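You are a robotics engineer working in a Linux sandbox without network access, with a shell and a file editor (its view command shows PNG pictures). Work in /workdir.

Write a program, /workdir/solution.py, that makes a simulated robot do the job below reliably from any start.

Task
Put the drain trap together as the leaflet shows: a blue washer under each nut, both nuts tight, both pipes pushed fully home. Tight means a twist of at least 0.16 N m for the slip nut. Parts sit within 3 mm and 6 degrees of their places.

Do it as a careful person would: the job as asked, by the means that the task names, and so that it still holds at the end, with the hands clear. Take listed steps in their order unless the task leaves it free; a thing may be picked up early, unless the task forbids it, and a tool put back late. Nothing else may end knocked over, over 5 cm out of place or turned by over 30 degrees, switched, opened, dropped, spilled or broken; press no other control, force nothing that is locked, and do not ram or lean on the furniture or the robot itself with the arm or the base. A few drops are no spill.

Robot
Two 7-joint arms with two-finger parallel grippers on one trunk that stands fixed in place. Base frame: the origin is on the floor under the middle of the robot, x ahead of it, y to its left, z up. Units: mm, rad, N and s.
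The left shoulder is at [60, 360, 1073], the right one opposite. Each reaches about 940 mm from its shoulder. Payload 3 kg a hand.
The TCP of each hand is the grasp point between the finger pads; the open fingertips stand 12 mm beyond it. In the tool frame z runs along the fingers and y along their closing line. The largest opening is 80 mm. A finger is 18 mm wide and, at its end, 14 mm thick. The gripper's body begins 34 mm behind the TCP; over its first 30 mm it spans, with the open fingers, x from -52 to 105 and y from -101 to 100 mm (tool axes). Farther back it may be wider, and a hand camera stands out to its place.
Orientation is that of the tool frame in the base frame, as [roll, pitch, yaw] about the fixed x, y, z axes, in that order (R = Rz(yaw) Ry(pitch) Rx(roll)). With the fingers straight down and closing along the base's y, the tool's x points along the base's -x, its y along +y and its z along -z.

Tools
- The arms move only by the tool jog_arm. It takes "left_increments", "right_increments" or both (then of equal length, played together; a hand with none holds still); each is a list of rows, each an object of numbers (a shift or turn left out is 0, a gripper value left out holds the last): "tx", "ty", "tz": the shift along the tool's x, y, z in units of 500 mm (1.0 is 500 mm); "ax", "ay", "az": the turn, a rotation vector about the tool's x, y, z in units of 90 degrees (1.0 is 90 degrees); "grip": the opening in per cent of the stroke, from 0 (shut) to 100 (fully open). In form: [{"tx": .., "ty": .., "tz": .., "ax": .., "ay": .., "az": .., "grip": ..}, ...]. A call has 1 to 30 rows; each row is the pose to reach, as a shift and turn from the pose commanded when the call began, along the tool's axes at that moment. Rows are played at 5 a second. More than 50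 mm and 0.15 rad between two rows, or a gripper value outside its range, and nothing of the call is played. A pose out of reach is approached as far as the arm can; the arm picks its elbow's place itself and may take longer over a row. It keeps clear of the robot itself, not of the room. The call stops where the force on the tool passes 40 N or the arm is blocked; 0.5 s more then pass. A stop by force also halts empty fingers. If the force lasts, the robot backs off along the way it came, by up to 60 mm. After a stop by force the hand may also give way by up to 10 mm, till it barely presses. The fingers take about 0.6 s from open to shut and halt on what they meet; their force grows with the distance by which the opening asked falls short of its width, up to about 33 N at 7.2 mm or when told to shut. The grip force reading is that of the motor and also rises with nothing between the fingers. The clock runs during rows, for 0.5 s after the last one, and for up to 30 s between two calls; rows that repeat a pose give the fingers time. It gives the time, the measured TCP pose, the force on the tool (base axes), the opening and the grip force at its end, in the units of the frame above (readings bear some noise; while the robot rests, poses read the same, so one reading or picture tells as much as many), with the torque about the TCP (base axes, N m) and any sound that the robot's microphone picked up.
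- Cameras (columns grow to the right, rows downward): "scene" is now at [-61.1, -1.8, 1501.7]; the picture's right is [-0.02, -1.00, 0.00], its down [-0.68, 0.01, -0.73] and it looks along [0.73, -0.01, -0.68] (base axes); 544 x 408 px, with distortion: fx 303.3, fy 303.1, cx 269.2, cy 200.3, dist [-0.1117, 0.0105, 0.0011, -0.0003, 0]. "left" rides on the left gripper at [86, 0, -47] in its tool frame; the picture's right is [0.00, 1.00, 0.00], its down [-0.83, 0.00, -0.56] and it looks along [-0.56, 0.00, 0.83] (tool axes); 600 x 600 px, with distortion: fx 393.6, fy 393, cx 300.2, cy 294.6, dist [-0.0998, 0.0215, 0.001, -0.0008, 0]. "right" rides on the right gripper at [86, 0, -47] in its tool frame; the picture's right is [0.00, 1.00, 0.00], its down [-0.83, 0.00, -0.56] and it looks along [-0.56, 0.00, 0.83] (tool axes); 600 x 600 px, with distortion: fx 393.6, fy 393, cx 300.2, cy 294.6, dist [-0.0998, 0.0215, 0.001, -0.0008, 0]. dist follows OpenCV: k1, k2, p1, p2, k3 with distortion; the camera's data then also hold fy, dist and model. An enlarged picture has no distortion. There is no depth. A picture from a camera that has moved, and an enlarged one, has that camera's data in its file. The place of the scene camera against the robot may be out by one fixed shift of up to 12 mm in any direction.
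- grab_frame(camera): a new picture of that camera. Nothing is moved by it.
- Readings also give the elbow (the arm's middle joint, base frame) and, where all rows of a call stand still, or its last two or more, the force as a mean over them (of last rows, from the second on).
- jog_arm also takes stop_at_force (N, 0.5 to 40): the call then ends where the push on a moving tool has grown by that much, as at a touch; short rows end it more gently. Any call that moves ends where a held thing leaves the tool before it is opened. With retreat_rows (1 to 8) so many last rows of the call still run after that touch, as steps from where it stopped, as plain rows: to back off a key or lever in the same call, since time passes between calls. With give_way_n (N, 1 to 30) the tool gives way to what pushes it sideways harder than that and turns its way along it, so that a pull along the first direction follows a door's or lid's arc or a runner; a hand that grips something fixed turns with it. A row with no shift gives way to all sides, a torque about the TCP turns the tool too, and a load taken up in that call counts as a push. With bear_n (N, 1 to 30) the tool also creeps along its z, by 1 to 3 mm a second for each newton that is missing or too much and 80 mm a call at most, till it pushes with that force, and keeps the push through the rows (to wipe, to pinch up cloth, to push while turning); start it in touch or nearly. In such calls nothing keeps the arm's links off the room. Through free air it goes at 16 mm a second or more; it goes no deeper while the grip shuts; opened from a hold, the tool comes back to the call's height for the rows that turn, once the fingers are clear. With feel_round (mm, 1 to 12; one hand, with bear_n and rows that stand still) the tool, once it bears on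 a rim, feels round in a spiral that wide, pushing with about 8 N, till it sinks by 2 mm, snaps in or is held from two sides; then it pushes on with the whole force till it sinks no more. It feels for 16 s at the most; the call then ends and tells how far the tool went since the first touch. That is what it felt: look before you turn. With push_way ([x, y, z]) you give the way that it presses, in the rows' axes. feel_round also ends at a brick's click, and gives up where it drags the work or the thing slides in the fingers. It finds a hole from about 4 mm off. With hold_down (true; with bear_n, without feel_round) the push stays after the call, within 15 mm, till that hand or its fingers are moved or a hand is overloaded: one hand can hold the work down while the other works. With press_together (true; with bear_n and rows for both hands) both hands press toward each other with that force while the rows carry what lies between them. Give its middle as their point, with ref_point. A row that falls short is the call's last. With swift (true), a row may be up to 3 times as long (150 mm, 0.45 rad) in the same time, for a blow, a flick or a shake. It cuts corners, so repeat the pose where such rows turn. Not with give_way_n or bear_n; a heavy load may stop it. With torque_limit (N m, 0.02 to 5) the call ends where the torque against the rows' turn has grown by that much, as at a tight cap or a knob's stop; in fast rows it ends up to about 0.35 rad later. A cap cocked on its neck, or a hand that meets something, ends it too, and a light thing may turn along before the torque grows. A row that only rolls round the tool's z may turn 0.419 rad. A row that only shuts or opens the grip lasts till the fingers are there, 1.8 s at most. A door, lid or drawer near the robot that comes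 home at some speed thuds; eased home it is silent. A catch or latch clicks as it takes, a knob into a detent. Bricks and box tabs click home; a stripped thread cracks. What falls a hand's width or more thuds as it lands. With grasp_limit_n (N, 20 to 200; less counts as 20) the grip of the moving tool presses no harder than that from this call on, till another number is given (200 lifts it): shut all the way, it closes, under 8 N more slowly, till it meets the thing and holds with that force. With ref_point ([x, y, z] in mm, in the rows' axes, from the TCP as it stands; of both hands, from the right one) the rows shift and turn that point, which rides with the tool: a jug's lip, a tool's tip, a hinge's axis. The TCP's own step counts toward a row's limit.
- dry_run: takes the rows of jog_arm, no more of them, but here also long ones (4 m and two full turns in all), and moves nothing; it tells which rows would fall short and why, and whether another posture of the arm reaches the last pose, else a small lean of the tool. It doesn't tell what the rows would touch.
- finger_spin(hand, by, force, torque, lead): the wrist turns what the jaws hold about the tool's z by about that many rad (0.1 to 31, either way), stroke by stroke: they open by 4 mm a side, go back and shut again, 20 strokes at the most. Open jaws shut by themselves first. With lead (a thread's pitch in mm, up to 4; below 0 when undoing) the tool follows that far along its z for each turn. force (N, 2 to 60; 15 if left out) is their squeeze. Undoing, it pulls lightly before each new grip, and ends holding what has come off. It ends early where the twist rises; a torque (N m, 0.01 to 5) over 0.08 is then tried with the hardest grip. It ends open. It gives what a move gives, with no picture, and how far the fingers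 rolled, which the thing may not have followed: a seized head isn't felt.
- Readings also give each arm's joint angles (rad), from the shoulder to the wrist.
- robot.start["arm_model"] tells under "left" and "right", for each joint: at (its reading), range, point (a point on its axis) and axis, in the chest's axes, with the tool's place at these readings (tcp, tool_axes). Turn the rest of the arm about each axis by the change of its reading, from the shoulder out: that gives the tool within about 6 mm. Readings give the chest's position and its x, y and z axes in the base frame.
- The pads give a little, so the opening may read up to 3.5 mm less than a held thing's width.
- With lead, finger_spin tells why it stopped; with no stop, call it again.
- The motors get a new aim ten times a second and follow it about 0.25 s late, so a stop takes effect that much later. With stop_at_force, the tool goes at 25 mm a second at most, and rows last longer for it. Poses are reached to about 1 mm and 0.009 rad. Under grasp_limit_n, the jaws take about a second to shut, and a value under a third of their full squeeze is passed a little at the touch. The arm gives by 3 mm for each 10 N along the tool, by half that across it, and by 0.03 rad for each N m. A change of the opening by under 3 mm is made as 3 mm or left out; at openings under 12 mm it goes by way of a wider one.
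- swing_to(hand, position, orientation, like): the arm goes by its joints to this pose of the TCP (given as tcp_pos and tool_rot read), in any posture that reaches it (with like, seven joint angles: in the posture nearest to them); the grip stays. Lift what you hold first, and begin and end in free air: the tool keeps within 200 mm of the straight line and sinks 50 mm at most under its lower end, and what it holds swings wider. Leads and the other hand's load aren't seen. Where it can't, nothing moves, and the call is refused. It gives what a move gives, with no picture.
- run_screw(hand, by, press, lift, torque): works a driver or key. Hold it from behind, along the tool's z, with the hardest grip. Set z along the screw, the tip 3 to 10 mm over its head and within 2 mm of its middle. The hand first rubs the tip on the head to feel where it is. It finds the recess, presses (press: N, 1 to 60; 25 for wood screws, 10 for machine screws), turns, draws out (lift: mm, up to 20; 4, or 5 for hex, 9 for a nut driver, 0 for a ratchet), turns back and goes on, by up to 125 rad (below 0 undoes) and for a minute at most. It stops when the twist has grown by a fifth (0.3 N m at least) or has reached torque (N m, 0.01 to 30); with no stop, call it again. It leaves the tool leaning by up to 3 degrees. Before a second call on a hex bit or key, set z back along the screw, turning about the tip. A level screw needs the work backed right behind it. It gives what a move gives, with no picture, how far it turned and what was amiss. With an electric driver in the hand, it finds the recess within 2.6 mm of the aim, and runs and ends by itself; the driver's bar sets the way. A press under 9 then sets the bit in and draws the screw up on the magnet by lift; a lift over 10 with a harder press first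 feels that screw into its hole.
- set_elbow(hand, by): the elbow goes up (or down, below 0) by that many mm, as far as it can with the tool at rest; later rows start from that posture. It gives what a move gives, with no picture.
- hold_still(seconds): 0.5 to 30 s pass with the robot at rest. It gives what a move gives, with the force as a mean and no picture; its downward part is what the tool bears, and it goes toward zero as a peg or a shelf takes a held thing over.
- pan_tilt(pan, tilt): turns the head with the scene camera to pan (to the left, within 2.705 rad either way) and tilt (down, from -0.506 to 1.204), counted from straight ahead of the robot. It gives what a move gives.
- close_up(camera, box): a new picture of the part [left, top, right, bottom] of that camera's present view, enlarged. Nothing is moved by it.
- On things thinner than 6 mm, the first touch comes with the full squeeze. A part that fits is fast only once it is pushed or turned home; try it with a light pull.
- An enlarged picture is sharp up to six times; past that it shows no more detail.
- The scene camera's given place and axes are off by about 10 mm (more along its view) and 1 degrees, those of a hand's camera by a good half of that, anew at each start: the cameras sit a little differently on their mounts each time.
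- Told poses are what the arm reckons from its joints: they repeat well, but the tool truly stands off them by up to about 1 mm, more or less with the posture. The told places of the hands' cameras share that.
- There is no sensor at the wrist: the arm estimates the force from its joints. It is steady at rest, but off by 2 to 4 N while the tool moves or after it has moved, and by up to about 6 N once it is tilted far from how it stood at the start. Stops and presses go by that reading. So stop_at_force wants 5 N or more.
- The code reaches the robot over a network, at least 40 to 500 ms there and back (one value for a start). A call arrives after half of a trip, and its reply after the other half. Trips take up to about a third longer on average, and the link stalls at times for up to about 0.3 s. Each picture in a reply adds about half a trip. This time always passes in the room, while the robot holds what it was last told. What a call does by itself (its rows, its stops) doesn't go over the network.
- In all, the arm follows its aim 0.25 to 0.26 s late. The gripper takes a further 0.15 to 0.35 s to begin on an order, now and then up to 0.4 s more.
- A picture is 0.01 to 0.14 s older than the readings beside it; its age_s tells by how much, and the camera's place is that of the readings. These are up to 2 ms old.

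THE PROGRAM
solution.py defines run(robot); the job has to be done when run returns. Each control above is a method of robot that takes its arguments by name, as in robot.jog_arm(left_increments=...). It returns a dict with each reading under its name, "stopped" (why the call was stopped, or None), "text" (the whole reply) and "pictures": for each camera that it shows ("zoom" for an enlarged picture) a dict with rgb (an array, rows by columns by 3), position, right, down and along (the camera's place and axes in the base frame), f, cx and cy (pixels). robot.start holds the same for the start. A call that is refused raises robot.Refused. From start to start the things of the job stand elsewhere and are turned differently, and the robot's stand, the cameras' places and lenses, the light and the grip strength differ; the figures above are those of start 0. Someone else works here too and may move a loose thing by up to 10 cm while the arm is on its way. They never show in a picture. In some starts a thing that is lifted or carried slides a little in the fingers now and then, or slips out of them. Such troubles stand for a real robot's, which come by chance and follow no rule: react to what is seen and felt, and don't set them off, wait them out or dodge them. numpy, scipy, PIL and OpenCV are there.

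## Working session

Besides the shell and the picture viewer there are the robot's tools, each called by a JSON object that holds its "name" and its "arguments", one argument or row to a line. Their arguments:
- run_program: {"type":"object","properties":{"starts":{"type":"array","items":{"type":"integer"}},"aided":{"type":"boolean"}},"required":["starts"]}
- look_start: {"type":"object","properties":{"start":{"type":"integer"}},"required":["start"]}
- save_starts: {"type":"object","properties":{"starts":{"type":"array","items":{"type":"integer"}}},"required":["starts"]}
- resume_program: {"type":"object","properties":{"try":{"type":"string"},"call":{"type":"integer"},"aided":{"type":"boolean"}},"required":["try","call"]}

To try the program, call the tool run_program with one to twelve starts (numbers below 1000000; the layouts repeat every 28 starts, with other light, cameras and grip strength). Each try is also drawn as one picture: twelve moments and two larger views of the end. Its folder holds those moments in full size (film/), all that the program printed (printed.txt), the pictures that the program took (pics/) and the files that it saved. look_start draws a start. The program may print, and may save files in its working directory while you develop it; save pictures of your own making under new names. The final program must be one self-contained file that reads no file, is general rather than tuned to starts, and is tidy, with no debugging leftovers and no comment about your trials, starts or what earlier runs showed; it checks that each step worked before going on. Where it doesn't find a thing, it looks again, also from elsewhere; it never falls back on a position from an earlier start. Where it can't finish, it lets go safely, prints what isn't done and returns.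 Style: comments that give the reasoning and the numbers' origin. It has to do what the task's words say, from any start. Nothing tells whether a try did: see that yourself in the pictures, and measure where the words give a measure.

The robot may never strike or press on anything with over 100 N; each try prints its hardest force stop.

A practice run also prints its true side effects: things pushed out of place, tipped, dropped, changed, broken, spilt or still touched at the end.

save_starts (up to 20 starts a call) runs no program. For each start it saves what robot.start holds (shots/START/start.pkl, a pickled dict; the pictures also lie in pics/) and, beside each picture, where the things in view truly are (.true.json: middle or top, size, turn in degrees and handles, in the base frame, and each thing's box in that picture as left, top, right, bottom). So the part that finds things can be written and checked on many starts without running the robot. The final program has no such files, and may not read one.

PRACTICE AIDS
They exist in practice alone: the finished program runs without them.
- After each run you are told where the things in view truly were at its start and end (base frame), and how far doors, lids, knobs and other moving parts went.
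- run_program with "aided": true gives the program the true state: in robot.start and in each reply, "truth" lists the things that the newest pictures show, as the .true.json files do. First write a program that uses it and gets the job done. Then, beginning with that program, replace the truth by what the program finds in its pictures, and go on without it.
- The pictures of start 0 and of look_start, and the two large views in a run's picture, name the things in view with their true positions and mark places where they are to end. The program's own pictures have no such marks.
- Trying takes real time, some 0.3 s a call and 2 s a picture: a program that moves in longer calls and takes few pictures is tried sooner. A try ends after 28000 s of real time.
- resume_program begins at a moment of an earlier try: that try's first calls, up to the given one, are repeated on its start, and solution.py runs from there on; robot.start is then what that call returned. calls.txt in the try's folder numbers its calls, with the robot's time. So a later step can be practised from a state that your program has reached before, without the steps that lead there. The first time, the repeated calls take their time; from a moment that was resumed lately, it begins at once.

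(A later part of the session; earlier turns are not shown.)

```bash
cd /workdir/dev && ls -la && wc -l p*.py && cat mk.sh
```

```text
total 264
drwxr-xr-x 2 agent agent  4096 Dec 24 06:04 .
drwxr-xr-x 9 agent agent  4096 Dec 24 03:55 ..
-rw-r--r-- 1 agent agent  1262 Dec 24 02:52 b3.py
-rw-r--r-- 1 agent agent  3593 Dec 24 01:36 base.py
-rw-r--r-- 1 agent agent  2497 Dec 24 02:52 bundle2.py
-rw-r--r-- 1 agent agent  5487 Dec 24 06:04 dbg.py
-rw-r--r-- 1 agent agent  4276 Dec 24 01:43 dims.py
-rw-r--r-- 1 agent agent  1127 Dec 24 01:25 e1.py
-rw-r--r-- 1 agent agent  1213 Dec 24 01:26 e2.py
-rw-r--r-- 1 agent agent   693 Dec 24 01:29 e3.py
-rw-r--r-- 1 agent agent   913 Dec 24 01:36 e4.py
-rw-r--r-- 1 agent agent   798 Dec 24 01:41 e5.py
-rw-r--r-- 1 agent agent   704 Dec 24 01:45 e6.py
-rw-r--r-- 1 agent agent  1176 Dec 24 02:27 e7.py
-rw-r--r-- 1 agent agent  1326 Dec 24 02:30 e8.py
-rw-r--r-- 1 agent agent   249 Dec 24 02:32 ed.py
-rw-r--r-- 1 agent agent  2953 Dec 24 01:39 finger.pkl
-rw-r--r-- 1 agent agent  3260 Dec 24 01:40 finger2.pkl
-rw-r--r-- 1 agent agent  5345 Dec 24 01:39 fingerba.py
-rw-r--r-- 1 agent agent  6049 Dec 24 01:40 fingerba2.py
-rw-r--r-- 1 agent agent   552 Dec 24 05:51 lastv.py
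-rwxr-xr-x 1 agent agent   252 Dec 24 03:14 lg.sh
-rwxr-xr-x 1 agent agent   179 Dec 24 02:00 mk.sh
-rw-r--r-- 1 agent agent 12623 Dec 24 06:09 p1_core.py
-rw-r--r-- 1 agent agent  8616 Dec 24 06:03 p2_parts.py
-rw-r--r-- 1 agent agent 11023 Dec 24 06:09 p3_find.py
-rw-r--r-- 1 agent agent  7866 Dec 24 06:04 p4_arms.py
-rw-r--r-- 1 agent agent 19283 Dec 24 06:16 p5_plan.py
-rw-r--r-- 1 agent agent 27902 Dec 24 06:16 p6_job.py
-rw-r--r-- 1 agent agent   949 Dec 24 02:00 show.py
-rw-r--r-- 1 agent agent   282 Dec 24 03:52 t10.py
-rw-r--r-- 1 agent agent  1706 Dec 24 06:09 tdrop.py
-rw-r--r-- 1 agent agent  1093 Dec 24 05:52 tf2.py
-rw-r--r-- 1 agent agent  1091 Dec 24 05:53 tf3.py
-rw-r--r-- 1 agent agent   986 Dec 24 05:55 tf4.py
-rw-r--r-- 1 agent agent   605 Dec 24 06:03 tf5.py
-rw-r--r-- 1 agent agent  1252 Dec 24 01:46 tfind.py
-rw-r--r-- 1 agent agent  2057 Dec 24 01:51 tplan.py
-rw-r--r-- 1 agent agent  1018 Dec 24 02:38 trake.py
-rw-r--r-- 1 agent agent  1286 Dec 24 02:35 trake2.py
-rw-r--r-- 1 agent agent  2955 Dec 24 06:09 tsim.py
-rw-r--r-- 1 agent agent  1349 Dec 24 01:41 util.py
-rw-r--r-- 1 agent agent  1915 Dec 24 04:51 x_drop.py
-rw-r--r-- 1 agent agent   813 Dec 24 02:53 x_noise.py
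  311 p1_core.py
  156 p2_parts.py
  211 p3_find.py
  175 p4_arms.py
  368 p5_plan.py
  540 p6_job.py
 1761 total
#!/bin/sh
cd /workdir/dev; cat p1_core.py p2_parts.py p3_find.py p4_arms.py p5_plan.py p6_job.py "$@" > ../solution.py; python3 -m py_compile ../solution.py; wc -l ../solution.py
```

```bash
cd /workdir/dev && cat p1_core.py p2_parts.py
```

```text
import collections
import copy
import functools

import cv2
import numpy as np
from scipy.spatial.transform import Rotation

# ---------------------------------------------------------------------------
# Poses: 4 x 4 matrices, in mm
# ---------------------------------------------------------------------------

X, Y, Z = np.eye(3)
HANDS = ("left", "right")


def first_item(entry):
    return entry[0]


def unit(v):
    return v / np.maximum(np.linalg.norm(v, axis=-1, keepdims=True), 1e-9)


def rotation(vector):
    return cv2.Rodrigues(np.array(vector, float))[0]


def about(axis, degrees):
    return rotation(np.asarray(axis) * np.radians(degrees))


def rotation_vector(matrix):
    return Rotation.from_matrix(matrix[:3, :3]).as_rotvec()


def angle(a, b):
    """Degrees between two unit vectors."""
    return np.degrees(np.arccos(np.clip(a @ b, -1, 1)))


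def bringing(a, b):
    """The smallest rotation that takes the unit vector a to b."""
    axis = np.cross(a, b)
    if np.linalg.norm(axis) < 1e-9:
        axis = np.cross(a, [0.6, 0.8, 0])
    return about(unit(axis), angle(a, b))


def pose(position=(0, 0, 0), axes=np.eye(3)):
    matrix = np.eye(4)
    matrix[:3, :3], matrix[:3, 3] = axes, position
    return matrix


def inverse(frame):
    return pose(-frame[:3, 3] @ frame[:3, :3], frame[:3, :3].T)


def carry(frame, points):
    """Points given in a frame, expressed in that frame's parent."""
    return np.asarray(points, float) @ frame[:3, :3].T + frame[:3, 3]


def carry_each(frames, points):
    frames = np.asarray(frames)
    return points @ frames[:, :3, :3].transpose(0, 2, 1) + frames[:, None, :3, 3]


def shifted(frame, shift):
    return pose(frame[:3, 3] + shift, frame[:3, :3])


def turned(frame, turn, pivot):
    return pose(pivot + turn @ (frame[:3, 3] - pivot), turn @ frame[:3, :3])


def between(a, b, share):
    turn = rotation(share * rotation_vector(inverse(a) @ b))
    return pose(a[:3, 3] + share * (b[:3, 3] - a[:3, 3]), a[:3, :3] @ turn)


def gap(a, b):
    """How far two poses are apart: mm and degrees."""
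    return (np.linalg.norm(a[:3, 3] - b[:3, 3]),
            np.degrees(np.linalg.norm(rotation_vector(inverse(a) @ b))))


def spokes(count):
    t = (np.arange(count) + 0.5) * 2 * np.pi / count
    return np.c_[np.cos(t), np.sin(t), 0 * t]


def grid(*ranges):
    return np.stack(np.meshgrid(*ranges, indexing="ij"), -1).reshape(-1, len(ranges)).astype(float)


def span(half, step):
    return np.arange(-round(half / step), round(half / step) + 1) * float(step)


# ---------------------------------------------------------------------------
# Pictures, and fitting edge models to them
# ---------------------------------------------------------------------------

# Colour mixes in which an edge is looked for. Wood is poor in blue, so white
# plastic stands out best in the blue channel alone.
LIGHT, WHITE, BLUE, RED = [0.33, 0.34, 0.33], [0, 0, 1], [-0.7, 0, 0.7], [0.7, -1, 0]
ANY = [0, 0, 0]  # any change of colour, where the background is unknown


class View:
    """One picture with its camera's pose and lens."""

    def __init__(self, picture, frame):
        self.rgb = cv2.GaussianBlur(picture["rgb"].astype(np.float32), (0, 0), 0.7)
        self.frame = frame
        self.focal = np.array([picture["f"], picture.get("fy", picture["f"])])
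        self.centre = np.array([picture["cx"], picture["cy"]])
        self.dist = np.array(picture.get("dist", np.zeros(5)), float)
        self.hidden = np.zeros(self.rgb.shape[:2], np.uint8)

    @property
    def eye(self):
        return self.frame[:3, 3]

    def project(self, points):
        q = (points - self.eye) @ self.frame[:3, :3]
        depth = np.maximum(q[..., 2], 1.0)
        x, y = np.clip(q[..., 0] / depth, -3, 3), np.clip(q[..., 1] / depth, -3, 3)
        k1, k2, p1, p2, k3 = self.dist
        r = x * x + y * y
        return np.stack([x * k + 2 * p1 * x * y + p2 * (r + 2 * x * x),
                         y * k + 2 * p2 * x * y + p1 * (r + 2 * y * y)], -1) * self.focal + self.centre

    def rays(self, pixels):
        flat = (np.asarray(pixels, float).reshape(-1, 1, 2) - self.centre) / self.focal
        flat = cv2.undistortPoints(flat, np.eye(3), self.dist)[:, 0]
        return unit(np.c_[flat, np.ones(len(flat))]) @ self.frame[:3, :3].T

    def sample(self, pixels, image=None):
        pixels = pixels.astype(np.float32)
        return cv2.remap(self.rgb if image is None else image, pixels[..., 0], pixels[..., 1],
                         cv2.INTER_LINEAR, borderMode=cv2.BORDER_REPLICATE)

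    def shows(self, pixels):
        size = np.array(self.hidden.shape[::-1])
        at = np.clip(np.round(pixels), 0, size - 1).astype(int)
        inside = ((pixels > 3) & (pixels < size - 4)).all(-1)
        return inside & (self.hidden[at[..., 1], at[..., 0]] == 0)

    def hide(self, corners):
        """Leave what lies behind a convex body out of later fits."""
        hull = cv2.convexHull(np.round(self.project(corners)).astype(np.int32))
        cv2.fillConvexPoly(self.hidden, hull, 1)
        cv2.polylines(self.hidden, [hull], True, 1, 5)


def edge(points, tangents, rising, mix):
    """Edge samples as rows of: point, tangent, the way in which the mix rises, the mix."""
    return np.stack(np.broadcast_arrays(points, tangents, rising, np.array(mix, float)), 1)


def placed(edges, frame):
    return np.concatenate([carry(frame, edges[:, :1]), edges[:, 1:3] @ frame[:3, :3].T, edges[:, 3:]], 1)


def drawn(view, frame, edges):
    """Where edge samples fall in a picture, and their normals there."""
    at, along, up = (view.project(carry(frame, edges[:, 0] + 0.1 * d))
                     for d in (0, edges[:, 1], edges[:, 2]))
    normal = unit((along - at)[:, ::-1] * [1, -1])
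    return at, normal * np.where(((up - at) * normal).sum(1) < 0, -1, 1)[:, None]


def steepness(change, mix):
    """How well a change of colour suits an edge. In shade or before the leaflet, white may be the darker side."""
    mixed, plain = (change * mix).sum(-1), np.linalg.norm(change, axis=-1) / 1.73
    return np.where((mix == WHITE).all(-1), np.maximum(mixed, plain / 2), np.where(mix.any(-1), mixed, plain))


def snap(view, at, normal, mix, reach):
    """The offset (px) of the best edge along each normal, and whether there is one."""
    t = np.arange(-reach - 1, reach + 1.1, 0.5)
    profile = view.sample(at[:, None] + t[:, None] * normal[:, None])
    slope, t = steepness(profile[:, 2:] - profile[:, :-2], mix[:, None]), t[2:-2]
    before, peak, after = slope[:, :-2], slope[:, 1:-1], slope[:, 2:]
    merit = np.sqrt(np.maximum(peak, 0)) * (peak >= before) * (peak >= after)
    best = np.arange(len(at)), np.argmax(merit * np.exp(-0.5 * (t / reach) ** 2), 1)
    a, b, c = before[best], peak[best], after[best]
    offset = t[best[1]] + np.clip(0.25 * (a - c) / np.minimum(a - 2 * b + c, -1e-6), -0.5, 0.5)
    return offset, merit[best] ** 2 > 2.5  # grey levels a pixel: above the smoothed grain


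def fit(views, model, frame, loose, reaches=(6, 4, 2.5, 1.5), pivot=(0, 0, 0)):
    """Refine a pose so that the model's edges lie on those of the pictures.

    model(eye) gives the edges seen from a point of its own frame. loose is how
    far the first pose may be out: mm along and degrees about its three axes.
    Returns the pose and the share of the visible samples that lie on an edge.
    """
    scale = np.r_[loose[:3], np.radians(loose[3:])]

    def moved(x):
        x = x * scale
        return frame @ shifted(turned(np.eye(4), rotation(x[3:]), np.array(pivot)), x[:3])

    def misses(x):
        there = moved(x)
        return np.concatenate([((view.project(carry(there, points)) - found) * normal).sum(1)
                               for view, points, found, normal in matches])

    x = np.zeros(6)
    for reach in reaches:
        now, matches, visible = moved(x), [], 0
        for view in views:
            edges = model(carry(inverse(now), view.eye))
            at, normal = drawn(view, now, edges)
            seen = view.shows(at)
            if seen.sum() < max(10, 0.3 * len(at)):
                continue
            offset, good = snap(view, at, normal, edges[:, 3], reach)
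            good &= seen
            visible += seen.sum()
            matches.append((view, edges[good, 0], (at + offset[:, None] * normal)[good], normal[good]))
        if sum(len(match[1]) for match in matches) < 10:
            return frame, 0.0
        for _ in range(3):
            miss = misses(x)
            slopes = np.stack([(misses(x + 1e-3 * e) - miss) / 1e-3 for e in np.eye(6)], 1)
            # Cauchy weights drop wrong matches; a match counts as good to a pixel.
            weighted = slopes / (1 + (3 * miss / reach) ** 2)[:, None]
            x = x - np.linalg.solve(weighted.T @ slopes + np.eye(6), weighted.T @ miss + x)
    # From near by, the models' own doubt of half a millimetre is more than the pictures'.
    nearest = min(np.linalg.norm(view.eye - carry(frame, pivot)) / view.focal[0] for view in views)
    return moved(x), (abs(misses(x)) < max(0.8, 0.5 / nearest)).sum() / visible


def search(view, model, frames, shifts, width=2.0):
    """Coarse match: the best of some poses, each tried with every shift (base axes)."""
    smooth = cv2.GaussianBlur(view.rgb, (0, 0), width / 2)
    best, most = frames[0], -np.inf
    for frame in frames:
        edges = model(carry(inverse(frame), view.eye))[::2]
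        step = width * drawn(view, frame, edges)[1]
        at = view.project(carry(frame, edges[:, 0]) + shifts[:, None])
        change = view.sample(at + step, smooth) - view.sample(at - step, smooth)
        # The cap keeps a few harsh edges from outvoting many fair ones.
        scores = (np.tanh(steepness(change, edges[:, 3]) / 20) * view.shows(at)).mean(1)
        if scores.max() > most:
            best, most = shifted(frame, shifts[scores.argmax()]), scores.max()
    return best


# ---------------------------------------------------------------------------
# The hand as its own camera sees it
# ---------------------------------------------------------------------------

# Straight edges of a finger, measured from hand pictures: from, to (tool x,
# distance out from the pad's face, tool z), samples, and for the borders of the
# black pad the way in which the picture gets lighter.
FINGER_EDGES = [
    ((8.89, 9.31, -4.07), (8.64, 9.38, 9.43), 14, (0, 1, 0)),
    ((7.46, 7.94, -5.43), (-8.58, 8.10, -5.27), 12, (0, 1, 0)),
    ((-9.09, 7.47, -4.91), (-8.90, 0.54, -4.81), 7, (-1, 0, 0)),
    ((6.89, 8.33, 11.71), (6.44, 0.49, 11.87), 8, (0, 0, 1)),
    ((-9.17, 8.61, -6.48), (-10.63, 17.69, -21.98), 20, None),
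    ((8.77, 14.30, -4.18), (8.60, 14.25, 9.35), 10, None),
    ((8.66, 7.76, -4.88), (8.68, 0.52, -4.86), 5, None),
]


def finger_edges(opening):
    rows = []
    for mirror in ([1, 1, 1], [1, -1, 1]):
        for a, b, count, lighter in FINGER_EDGES:
            a, b = (np.array([a, b]) + Y * opening / 2) * mirror
            points = a + (b - a) * ((np.arange(count) + 0.5) / count)[:, None]
            rows.append(edge(points, unit(b - a), np.multiply(lighter or Y, mirror),
                             LIGHT if lighter else ANY))
    return np.concatenate(rows)


def told_frame(picture):
    axes = np.c_[picture["right"], picture["down"], picture["along"]]
    return pose(picture["position"], Rotation.from_matrix(axes).as_matrix())


def find_mount(pictures, told, opening):
    """The camera's true pose in the tool frame, from where it sees the fingers."""
    views = [View(picture, told) for picture in pictures]
    edges = finger_edges(opening)
    # In the mean of the pictures the fingers stay sharp while the background fades.
    mean = View(dict(pictures[0], rgb=np.mean([p["rgb"] for p in pictures], 0)), told)
    # The mount is out by some 4 mm across the view and 7 mm along it; cover over three times that.
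    shifts = grid(span(13, 1), span(13, 1), span(26, 2)) @ told[:3, :3].T
    first = search(mean, lambda eye: edges, [pose()], shifts, 3.0)
    seen, share = fit(views, lambda eye: edges, first, [5, 5, 5, 0.8, 0.8, 0.8])
    return inverse(seen) @ told, share


def hide_fingers(view, tool, opening):
    pad = grid([-9, 9], [0, 14.5], [-5.5, 12])
    shank = np.r_[grid([-9, 9], [8, 16], [-5]), grid([-11, 11], [17, 27], [-22, -34])]
    for mirror in ([1, 1, 1], [1, -1, 1]):
        for piece in (pad, shank):
            view.hide(carry(tool, (piece + Y * opening / 2) * mirror))
    view.hide(carry(tool, grid([-20, 20], span(100, 20), [-34, -50])))


# ---------------------------------------------------------------------------
# The parts. All sizes were measured in enlarged hand pictures. A part's frame
# lies in the middle of the face that is lowest in the finished trap, z up.
# ---------------------------------------------------------------------------


def beyond(*excesses):
    """The distance to a body, from how far points lie beyond its faces; below 0 inside."""
    return np.sqrt(sum(np.maximum(e, 0) ** 2 for e in excesses)) + np.minimum(np.maximum.reduce(excesses), 0)


def cylinder_distance(points, radius, low, high):
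    x, y, z = np.moveaxis(points, -1, 0)
    return beyond(np.sqrt(x * x + y * y) - radius, np.maximum(low - z, z - high))


def box_distance(points, low, high):
    return beyond(*(np.maximum(a - p, p - b) for p, a, b in zip(np.moveaxis(points, -1, 0), low, high)))


def flanks(eye, middles, ways, radius, mix):
    """The two lines along which the sight grazes a tube."""
    toward = eye - middles
    toward = toward - (toward * ways).sum(-1, keepdims=True) * ways
    near = np.minimum(radius / np.maximum(np.linalg.norm(toward, axis=1, keepdims=True), 1e-6), 1)
    toward = unit(toward)
    outs = [near * toward + side * np.sqrt(1 - near ** 2) * np.cross(ways, toward) for side in (1, -1)]
    return np.concatenate([edge(middles + radius * out, ways, -out, mix)[near[:, 0] < 1] for out in outs])


def unhidden(edges, eye, solid):
    """The edge samples that the part itself doesn't cover."""
    steps = np.arange(1.0, 130, 1.5)[:, None]
    return edges[~solid(edges[:, :1] + steps * unit(eye - edges[:, :1])).any(1)]


class Round:
    """A part turned about z. Its walls are lists of (radius, height), bottom to top.

    creases are the heights of inner ridges that show against the part itself,
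    unseen those of ridges that never show.
    """

    symmetric = True

    def __init__(self, name, mix, outer, inner, creases=(), unseen=(), width=None):
        self.name, self.mix, self.creases, self.unseen = name, mix, creases, unseen
        self.outer, self.inner = np.array(outer, float), np.array(inner, float)
        self.radius, self.height = self.outer[:, 0].max(), self.outer[-1, 1]
        self.width = width or 2 * self.radius  # where the pads take it
        self.bore = self.inner[-1, 0]
        self.middle = Z * (self.outer[0, 1] + self.height) / 2
        self.swap = pose(self.height * Z, about(X, 180))  # the other way up, in the same place
        self.skin = np.concatenate([self.radius * spokes(12) + Z * z
                                    for z in np.linspace(0, self.height, 2 + int(self.height / 25))])

    def solid(self, points):
        r, z = np.hypot(points[..., 0], points[..., 1]), points[..., 2]
        return ((r < np.interp(z, self.outer[:, 1], self.outer[:, 0], left=0, right=0) - 0.1)
                & (r > np.interp(z, self.inner[:, 1], self.inner[:, 0]) + 0.1))

    def distance(self, points):
        return cylinder_distance(points, max(self.radius, self.width / 2), self.outer[0, 1], self.height)

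    def edges(self, eye):
        section = np.r_[self.outer, self.inner[::-1]]
        sides = np.roll(section, -1, 0) - section
        normals = unit(sides[:, ::-1] * [1, -1])
        out, rows = spokes(72), []
        around = np.cross(Z, out)
        for i, (r, z) in enumerate(section):
            a, b = normals[i - 1], normals[i]
            if a[0] * b[1] - a[1] * b[0] > 0 and z not in self.unseen:  # only a ridge can be part of the outline
                points = r * out + z * Z
                a, b = a[0] * out + a[1] * Z, b[0] * out + b[1] * Z
                faces_a, faces_b = (((eye - points) * n).sum(1) > 0 for n in (a, b))
                rows.append(edge(points, around, -a - b, self.mix)[faces_a != faces_b])
                if i >= len(self.outer) and z in self.creases:  # a bore is darker than its rim
                    rows.append(edge(points, around, out, LIGHT)[faces_a & faces_b])
            if sides[i, 0] == 0 and sides[i, 1] > 8:
                heights = np.arange(z + 2, z + sides[i, 1] - 1, 3)
                rows.append(flanks(eye, heights[:, None] * Z, Z, r, self.mix))
        return unhidden(np.concatenate(rows), eye, self.solid)


class Elbow:
    """The outlet elbow: up along z, round a quarter circle, then out along x."""

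    name, mix, symmetric = "outlet elbow", WHITE, False
    radius, width, bore = 19.0, 38.0, 17.0
    rise, sweep, length = 62.0, 35.0, 95.0  # straight leg, radius of the curve, reach of the outlet
    level = rise + sweep
    height = level + radius
    middle, outlet = np.array([30.0, 0, 70]), np.array([length, 0, level])

    def __init__(self):
        t = np.linspace(0, np.pi / 2, 15)[:, None]
        leg, outlet = np.arange(5, self.rise, 3), np.arange(self.sweep + 3, self.length - 1, 3)
        self.line = np.r_[leg[:, None] * Z,
                          self.sweep * ((1 - np.cos(t)) * X + np.sin(t) * Z) + self.rise * Z,
                          outlet[:, None] * X + self.level * Z]
        self.ways = np.r_[[Z] * len(leg), np.sin(t) * X + np.cos(t) * Z, [X] * len(outlet)]
        # The two ends differ only in the chamfer, which makes the leg a little longer.
        self.ends = [(Round("end", WHITE, [(rim, 0), (self.radius, 3), (self.radius, 6)],
                            [(self.bore, 0), (self.bore, 6)], creases=(0,), unseen=(6,)), frame)
                     for rim, frame in ((PIPE_END, pose()), (self.radius, pose(self.outlet, about(Y, -90))))]
        self.swap = pose([self.level, 0, self.level], about(unit(X - Z), 180))  # takes each end to the other's place
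        self.skin = np.concatenate([carry(pose(self.line[i] - 5 * Z * (i == 0), bringing(Z, self.ways[i])),
                                          self.radius * spokes(8))
                                    for i in np.linspace(0, len(self.line) - 1, 8).astype(int)])

    def distance(self, points):
        x, y, z = points[..., 0], points[..., 1], points[..., 2]
        curve = np.hypot(np.hypot(x - self.sweep, z - self.rise) - self.sweep, y) - self.radius
        outlet = np.stack([z - self.level, y, x], -1)
        return np.minimum.reduce([cylinder_distance(points, self.radius, 0, self.rise + 1),
                                  np.where((x < self.sweep) & (z > self.rise), curve, np.inf),
                                  cylinder_distance(outlet, self.radius, self.sweep - 1, self.length)])

    def solid(self, points):
        return self.distance(points) < -0.1

    def edges(self, eye):
        rows = [placed(end.edges(carry(inverse(frame), eye)), frame) for end, frame in self.ends]
        rows.append(flanks(eye, self.line, self.ways, self.radius, WHITE))
        return unhidden(np.concatenate(rows), eye, self.solid)


PIPE_END = 17.6  # the radius of the pipes' chamfered ends
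BLUE_WASHER = Round("blue washer", BLUE, [(22, 0), (22.85, 2), (22.85, 6), (22, 8)], [(20, 0), (20, 8)], width=46)
RED_WASHER = Round("red washer", RED, [(14.8, 0), (16, 3), (16, 9), (22, 9), (22, 13)],
                   [(12.9, 0), (12.9, 13)], creases=(0, 13))
NUT = Round("slip nut", WHITE, [(28.6, 0), (28.6, 18), (27.3, 19.5)],
            [(26, 0), (26, 16), (20, 16), (21, 19.5)], creases=(19.5,), width=60)  # over its ribs
TAILPIECE = Round("tailpiece", WHITE, [(17.6, 0), (18.9, 3), (18.9, 105), (22, 105), (22, 108)],
                  [(17, 0), (17.15, 108)], creases=(108,), width=38)
ELBOW = Elbow()
PIPES = {"low": ELBOW, "high": TAILPIECE}
# A mouth of the bend, with its frame in the rim: the washer's recess, then the socket.
MOUTH = Round("mouth", WHITE, [(21, -75), (21, -32), (24, -32), (24, -16), (25.3, -16), (25.3, -1.5), (25, 0)],
              [(17, -75), (17, -30), (19.5, -30), (19.5, -3), (23.45, -3), (23.45, 0)],
              creases=(-30, -3, 0), unseen=(-75, -32, -16))

RECESS, SOCKET = 3.0, 30.4    # under the rim: the washer's seat and the pipe's stop
SPIGOT = 9.0                  # the red washer's length under its flange
MOUTH_SPACING = 90.0
MOUTH_HEIGHTS = {"low": 118.0, "high": 148.0}  # over the board
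BOARD_THICKNESS = 18.0
RAIL_HEIGHT = 8.0             # the blue washers are laid out on rails
NUT_RESTS, NUT_SEATS = 4.0, 11.0  # its foot under the rim: set on the thread, and screwed home
NUT_TURNS = 3                 # from the one to the other
# How far over its seat a part's lower face is level with the top of what it goes onto.
ENTRY = {BLUE_WASHER: RECESS, NUT: NUT_SEATS - RECESS + BLUE_WASHER.height, RED_WASHER: SPIGOT,
         TAILPIECE: SOCKET - NUT_SEATS + NUT.height, ELBOW: SOCKET - NUT_SEATS + NUT.height}
```

```bash
cd /workdir/dev && cat p3_find.py p4_arms.py
```

```text
# ---------------------------------------------------------------------------
# Finding things. Cheap cues give guesses; the edge models then have to confirm
# a guess from two places, which also rules out the drawings on the leaflet.
# ---------------------------------------------------------------------------

CONFIRMED = 0.5  # share of a model's samples on an edge; chance gives about 0.25


def colour_mask(view, mix):
    """Colour ratios, so that brightness doesn't matter. Wood has green/red 0.65, blue/red 0.4."""
    r, g, b = np.moveaxis(view.rgb + 4, 2, 0)
    if mix == BLUE:
        mask = (b > 1.2 * r) & (b > 1.08 * g) & (b - r > 10)
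    elif mix == RED:
        mask = (g < 0.48 * r) & (b > 0.68 * g) & (r > 50)
    else:
        mask = (b > 0.62 * r) & (b < 1.25 * r) & (g < 1.08 * r) & (b > 1.25 * np.median(b))
    return (mask & (view.hidden == 0)).astype(np.uint8)


def circle_from(view, outline):
    """The direction, angular radius and two possible axes of a circle with this outline, or None."""
    rays = view.rays(outline)
    axes = bringing(Z, unit(rays.mean(0)))
    flat = rays @ axes
    flat = 1000 * flat[:, :2] / flat[:, 2:]
    middle, sizes, degrees = cv2.fitEllipse(flat.astype(np.float32))
    if not min(sizes) > 0.25 * max(sizes):
        return None
    ways = about(Z, degrees)
    if abs(np.linalg.norm((flat - middle) @ ways[:2, :2] / sizes * 2, axis=1) - 1).mean() > 0.05:
        return None
    ray = axes @ unit(np.r_[middle, 1000])
    aslant, short = min(sizes) / max(sizes), axes @ ways[:, np.argmin(sizes)]
    return ray, max(sizes) / 2000, [s * np.sqrt(1 - aslant ** 2) * short - aslant * ray for s in (1, -1)]


def holes(view):
    """Round holes in white things. Light and shade vary, so many thresholds are tried."""
    found = []
    for level in range(240, 40, -12):
        outlines, family = cv2.findContours((view.rgb[..., 2] > level).astype(np.uint8),
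                                            cv2.RETR_CCOMP, cv2.CHAIN_APPROX_NONE)
        for i, outline in enumerate(outlines):
            circle = family[0, i, 3] >= 0 and len(outline) > 45 and circle_from(view, outline)
            if circle and not any(np.linalg.norm(circle[0] - ray) + abs(circle[1] - size) < 0.2 * size
                                  for ray, size, _ in found):
                found.append(circle)
    return found


def discs(view, mix):
    """Round patches of a colour."""
    mask = cv2.morphologyEx(colour_mask(view, mix), cv2.MORPH_CLOSE, np.ones((5, 5), np.uint8))
    hulls = [cv2.convexHull(outline) for outline in
             cv2.findContours(mask, cv2.RETR_EXTERNAL, cv2.CHAIN_APPROX_NONE)[0] if len(outline) > 45]
    return list(filter(None, (circle_from(view, hull) for hull in hulls if len(hull) > 7)))


def confirm(views, model, frame, pivot):
    """How well the two best views bear a pose out, and the pose that they give together."""
    shares = [fit([view], model, frame, [2, 2, 2, 3, 3, 3], (5, 2.5, 1.5), pivot)[1] for view in views]
    order = np.argsort(shares)[::-1]
    good = [views[i] for i in order if shares[i] > CONFIRMED]
    if len(good) < 2:
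        return 0.0, frame
    return shares[order[0]] + shares[order[1]], fit(good, model, frame, [4, 4, 4, 6, 6, 6], (5, 4), pivot)[0]


def mouth_frame(which):
    """A mouth in the bench frame: origin on the board under the bend, y toward the high mouth."""
    return pose([0, MOUTH_SPACING / 2 * (1 if which == "high" else -1), MOUTH_HEIGHTS[which]])


def both_mouths(eye):
    rows = []
    for which in MOUTH_HEIGHTS:
        place = mouth_frame(which)[:3, 3]
        rows.append(MOUTH.edges(eye - place))
        rows[-1][:, 0] += place
    return np.concatenate(rows)


def find_bench(views):
    """The bench frame from a pair of mouths at the right spacing and heights, or None."""
    rims = []
    for view in views:
        for ray, size, axes in holes(view):
            if max(axis[2] for axis in axes) > 0.9:
                first = pose(view.eye + ray * MOUTH.inner[0, 0] / size + RECESS * Z)
                frame, share = fit([view], MOUTH.edges, first, [15, 15, 15, 0, 0, 0])
                if share > 0.8 * CONFIRMED:
                    rims.append((share, frame[:3, 3]))
    rims = [rim for _, rim in sorted(rims, key=lambda entry: -entry[0])]
    step, tried, best = MOUTH_HEIGHTS["high"] - MOUTH_HEIGHTS["low"], [], (0.0, None)
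    for high in rims:
        for low in rims:
            dx, dy, dz = high - low
            origin = (high + low) / 2 - Z * np.mean(list(MOUTH_HEIGHTS.values()))
            if (abs(np.hypot(dx, dy) - MOUTH_SPACING) < 8 and abs(dz - step) < 10
                    and all(np.linalg.norm(origin - other) > 3 for other in tried)):
                tried.append(origin)
                frame = pose(origin, rotation(Z * np.arctan2(-dx, dy)))
                frame = fit(views, both_mouths, frame, [4, 4, 4, 0, 0, 4], (6, 4, 3))[0]
                best = max(best, (confirm(views, both_mouths, frame, 133 * Z)[0], frame), key=first_item)
    return best[1]


# Where loose parts are looked for, in the bench frame: the board and as far round it as the arms reach.
SEARCH_LOW, SEARCH_HIGH = np.array([-330, -560]), np.array([210, 560])


def rests(kind, frame, scene, doubt):
    """Whether a part so placed would lie on something, neither in the air nor sunk in."""
    skin = carry(frame, kind.skin)
    place = carry(inverse(scene.bench), skin[0])[:2]
    floor, trap = scene.over_floor(skin).min(), scene.from_trap(skin).min()
    on_the_floor = abs(floor) < doubt and trap > -doubt
    on_the_trap = floor > -doubt and trap < doubt and abs(frame[2, 2]) > 0.7
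    return (on_the_floor or on_the_trap) and (place > SEARCH_LOW).all() and (place < SEARCH_HIGH).all()


def round_guesses(kind, view, circles):
    """Poses, either way up, for a part whose hole (white ones) or outline (washers) was seen."""
    radius, level = {NUT: (20.5, 18.5), TAILPIECE: (17.15, 108), RED_WASHER: (22, 11), BLUE_WASHER: (23, 4)}[kind]
    for ray, size, axes in circles:
        seen = view.eye + ray * radius / size
        axes = [Z, -Z] + [side * axis for axis in axes for side in (1, -1) if axis[2] < 0.98 and kind is not TAILPIECE]
        for axis in axes:
            if axis[2] > 0 or kind is not BLUE_WASHER:  # which is alike on both sides
                yield pose(seen - level * axis, bringing(Z, axis))


def pipe_guesses(kind, views, bench):
    """Poses of a lying pipe, or the upright elbow: its core is white in all views, and its sides aren't."""
    cell, reach = 4, 30
    xs, ys = (np.arange(a, b, cell) for a, b in zip(SEARCH_LOW, SEARCH_HIGH))
    masks = [colour_mask(view, WHITE).astype(np.float32) for view in views]

    def whiteness(level):
        white = seen = 0
        for view, mask in zip(views, masks):
            at = view.project(carry(bench, grid(xs, ys, [level]))).reshape(len(xs), len(ys), 2)
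            white, seen = white + view.sample(at, mask) * view.shows(at), seen + view.shows(at)
        return ((white / np.maximum(seen, 2)) ** 2).astype(np.float32)

    line = ELBOW.line if kind is ELBOW else np.arange(4, 105, 3)[:, None] * Z
    stances = [(pose(Z * level, about(X, roll)), line, level)
               for level in (19, 19 - BOARD_THICKNESS) for roll in ((90, -90) if kind is ELBOW else (90,))]
    if kind is ELBOW:
        stances.append((pose(), line[line[:, 2] > ELBOW.level - 8], ELBOW.level))
    cells = grid(span(reach, 1), span(reach, 1)) * cell
    for stance, core, level in stances:
        core, white, peaks = carry(stance, core), whiteness(level), []
        middle = core.mean(0) * [1, 1, 0]
        for yaw in range(0, 360, 10):
            away = np.linalg.norm(cells[:, None] - ((core - middle) @ about(Z, yaw).T)[:, :2], axis=2)
            inside, beside = away[:, 3:-3].min(1) < 14, abs(away.min(1) - 30) < 6
            kernel = (inside / inside.sum() - beside / beside.sum()).reshape(2 * reach + 1, -1)
            match = cv2.filter2D(white, -1, kernel)
            i, j = np.unravel_index(match.argmax(), match.shape)
            peaks.append((match.max(), pose([xs[i], ys[j], 0], about(Z, yaw)) @ shifted(stance, -middle)))
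        for i, (match, frame) in enumerate(peaks):
            if match > 0.4 and match >= max(peaks[i - 1][0], peaks[(i + 1) % len(peaks)][0]):
                yield bench @ frame


def in_its_mouth(views, scene, kind, which):
    """The score and pose of a pipe that stands in its mouth, where white on white gives no cue."""
    seat, best = scene.seat(kind, which), (0.0, None)
    for view in views:
        frame = search(view, kind.edges, [seat] if kind.symmetric else spun(seat), np.zeros((1, 3)), 5.0)
        model = outline([Part(kind, frame)], scene.fitted)
        frame = fit(views, model, frame, [1, 1, 2, 4, 4, 10], (12, 9, 6, 4), SOCKET * Z)[0]
        best = max(best, confirm(views, model, frame, kind.middle), key=first_item)
        if best[0] or kind.symmetric:
            break
    return best


def find_parts(views, scene, wanted):
    """The loose parts as (kind, pose), at most as many of a kind as the list wanted names."""
    white_holes, found = [holes(view) for view in views], []
    for kind in dict.fromkeys(wanted):
        guesses = []
        if kind is not ELBOW:
            for view, circles in zip(views, white_holes):
                circles = circles if kind.mix == WHITE else discs(view, kind.mix)
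                guesses += [fit([view], kind.edges, frame, [15, 15, 15, 8, 8, 0], pivot=kind.middle)
                            for frame in round_guesses(kind, view, circles) if rests(kind, frame, scene, 60)]
        guesses = [frame for frame, share in guesses if share > CONFIRMED]
        if kind in PIPES.values():  # the wide reach draws in one that is propped up on something
            guesses += [fit(views, kind.edges, frame, loose, reaches, kind.middle)[0]
                        for frame in pipe_guesses(kind, views, scene.bench)
                        for loose, reaches in (([6, 6, 6, 8, 8, 8], (9, 7, 5, 4)),
                                               ([15, 15, 15, 25, 25, 25], (24, 20, 16, 12, 9, 6, 4)))]
        found += [(*confirm(views, kind.edges, frame, kind.middle), kind)
                  for frame in guesses if rests(kind, frame, scene, 15)]
    found += [(*in_its_mouth(views, scene, kind, which), kind) for which, kind in PIPES.items()
              if kind in wanted and scene.stacks[which][-1].kind is NUT]
    parts = []
    for score, frame, kind in sorted(found, key=lambda entry: -entry[0]):
        middle = carry(frame, kind.middle)
        if (score and rests(kind, frame, scene, 7)
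                and all(np.linalg.norm(other.middle - middle) > 6 for other in scene.fitted if other.kind is kind)
                and sum(other is kind for other, _ in parts) < wanted.count(kind)
                and all(np.linalg.norm(carry(place, other.middle) - middle) > 25 for other, place in parts)):
            parts.append((kind, frame))
    return parts


# ---------------------------------------------------------------------------
# The arms
# ---------------------------------------------------------------------------

DOWN = np.diag([-1.0, 1, -1])  # fingers down, camera toward the robot
STROKE = 80.0
SIDE = {"left": 1, "right": -1}
ROW_KEYS = ("tx", "ty", "tz", "ax", "ay", "az")  # in units of 500 mm and of 90 degrees


class Trouble(Exception):
    """A step did not work out."""


class Askew(Trouble):
    """A part doesn't sit right, but all is still where it is believed to be."""


def attitude(yaw, lean=0.0):
    """The tool's axes: turned about the vertical, and leaning its camera side down."""
    return about(Z, yaw) @ about(Y, -lean) @ DOWN


class Arm:
    def __init__(self, robot, readings, hand):
        self.robot, self.readings, self.hand, self.side = robot, readings, hand, SIDE[hand]
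        model = robot.start["arm_model"][hand]
        joints, way = np.array(model["point"]), np.array(model["tool_axes"])[2]
        self.shoulder = joints[0] + readings["chest position"]
        self.length = np.linalg.norm(joints[3] - joints[0]) + np.linalg.norm(joints[4] - joints[3])
        to_tcp = np.array(model["tcp"]) - joints[4]
        self.wrist_back = to_tcp @ way
        self.wrist_aside = np.linalg.norm(np.cross(to_tcp, way))
        self.aim, self.doubt = self.tool, 0.3  # the commanded pose, from which rows count, and its variance (mm²)
        self.mount = self.told_mount = inverse(self.tool) @ told_frame(robot.start["pictures"][hand])

    # Readings

    @property
    def tool(self):
        axes = Rotation.from_euler("xyz", self.readings[self.hand + "_tool_rot"]).as_matrix()
        return pose(self.readings[self.hand + "_tcp_pos"], axes)

    @property
    def opening(self):
        return self.readings[self.hand + "_opening"]

    def call(self, control, **arguments):
        reply = getattr(self.robot, control)(**arguments)
        self.readings.update(reply)
        return reply

    def picture(self):
        return self.call("grab_frame", camera=self.hand)["pictures"][self.hand]

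    def calibrate(self, pictures):
        mount, share = find_mount(pictures, self.told_mount, self.opening)
        if share > CONFIRMED:
            self.mount = mount

    def view(self, picture, tool, opening):
        view = View(picture, tool @ self.mount)
        hide_fingers(view, tool, opening)
        return view

    def look(self):
        return self.view(self.picture(), self.tool, self.opening)

    # Reach

    def bearing(self, point):
        """The direction from the shoulder to a point, in degrees."""
        return np.degrees(np.arctan2(point[1] - self.shoulder[1], point[0] - self.shoulder[0]))

    def wrist(self, tool):
        """The wrist stands beside the tool's axis, on the shoulder's side when the arm is stretched."""
        way = tool[:3, 2]
        back = tool[:3, 3] - self.wrist_back * way
        home = self.shoulder - back
        return back + self.wrist_aside * unit(home - (home @ way) * way)

    def slack(self, tool):
        """How many mm the arm could still stretch."""
        return self.length - np.linalg.norm(self.wrist(tool) - self.shoulder)

    def yaw(self, tool):
        """The turn about the tool's axis, counted so that it never crosses the last joint's stop."""
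        x = bringing(tool[:3, 2], -Z) @ tool[:3, 0]
        middle = self.bearing(tool[:3, 3]) - 45 * self.side  # the joint's range is lopsided by 45 degrees
        return middle + (np.degrees(np.arctan2(-x[1], -x[0])) - middle + 180) % 360 - 180

    def roll(self, tool):
        """Roughly how far the last joint is from the middle of its range of +-164 degrees."""
        return self.yaw(tool) - self.bearing(tool[:3, 3]) + 45 * self.side

    def reaches(self, tool, slack=6):
        return self.slack(tool) > slack and abs(self.roll(tool)) < 150

    def drawn_in(self, tool):
        """The pose, brought as much nearer to the shoulder as the arm needs."""
        home = unit((self.shoulder - tool[:3, 3]) * [1, 1, 0])
        return shifted(tool, home * max(5 - self.slack(tool), 0))

    # Motion

    def line(self, start, end, step=40.0, turn=7.5):
        """Poses along a straight line; the default steps stay within a row's 50 mm and 0.15 rad."""
        yaws = self.yaw(start), self.yaw(end)
        tilts = [rotation_vector(bringing(-Z, tool[:3, 2])) for tool in (start, end)]
        degrees = abs(yaws[1] - yaws[0]) + np.degrees(np.linalg.norm(tilts[1] - tilts[0]))
        count = int(max(gap(start, end)[0] / step, degrees / turn)) + 1
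        return [pose(start[:3, 3] + s * (end[:3, 3] - start[:3, 3]),
                     rotation(tilts[0] + s * (tilts[1] - tilts[0])) @ attitude(yaws[0] + s * (yaws[1] - yaws[0])))
                for s in np.arange(1, count + 1) / count]

    def route(self, corners, start=None, **steps):
        corners = [self.aim if start is None else start] + list(corners)
        return [tool for a, b in zip(corners, corners[1:]) for tool in self.line(a, b, **steps)]

    def rows(self, tools, opening=None):
        back, rows = inverse(self.aim), []
        for tool in tools:
            step = back @ tool
            values = np.r_[step[:3, 3] / 500, rotation_vector(step) / (np.pi / 2)]
            rows.append(dict(zip(ROW_KEYS, values.tolist())))
            if opening is not None:
                rows[-1]["grip"] = float(np.clip(100 * opening / STROKE, 0, 100))
        return rows

    def play(self, rows, **options):
        """Returns why the call stopped early, or None."""
        stopped = self.call("jog_arm", **{self.hand + "_increments": rows}, **options)["stopped"]
        values = np.array([rows[-1][key] for key in ROW_KEYS])
        aim = self.aim @ pose(500 * values[:3], rotation(np.pi / 2 * values[3:]))
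        if stopped or max(gap(aim, self.tool)) > 5:  # the robot goes on from where it is
            self.aim, self.doubt = self.tool, 0.3
        else:
            # Each move misses its aim by a fresh 0.3 mm, and the record's axes may be out by 0.005 rad:
            # after a long move the measured place says more about the aim, after a short one the record.
            self.doubt += 0.01 + (0.005 * gap(aim, self.aim)[0]) ** 2
            trust = self.doubt / (self.doubt + 0.3 ** 2)
            self.aim, self.doubt = shifted(aim, trust * (self.tool - aim)[:3, 3]), self.doubt * (1 - trust)
        return stopped

    def move(self, *corners, opening=None, **steps):
        """Go through free air. The last pose is repeated so that the arm settles before it is read."""
        for way in (corners, corners[-1:]):
            tools = self.route(way, **steps)
            while tools:
                now, tools = tools[:29], tools[29:]
                stopped = self.play(self.rows(now + now[-1:], opening))
                if stopped:
                    raise Trouble(f"the {self.hand} hand did not get through: {stopped}")
            if max(gap(self.tool, corners[-1])) < 6:
                return
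        raise Trouble(f"the {self.hand} hand fell short of its aim")

    def feel(self, tool, force, step=3.0):
        """Creep toward a pose; True if something was met on the way."""
        tools = self.route([tool], step=max(step, gap(self.aim, tool)[0] / 28))
        return self.play(self.rows(tools + tools[-1:]), stop_at_force=force) is not None

    def grip(self, opening):
        self.play(self.rows([self.aim], opening))

    def can_follow(self, *corners):
        """Ask the robot itself, which also knows its other joints' stops and its own body."""
        tools = self.route(corners, step=150, turn=35)
        try:
            return "every row is in reach" in self.robot.dry_run(
                **{self.hand + "_increments": self.rows(tools[:30])})["text"]
        except self.robot.Refused:
            return False
```

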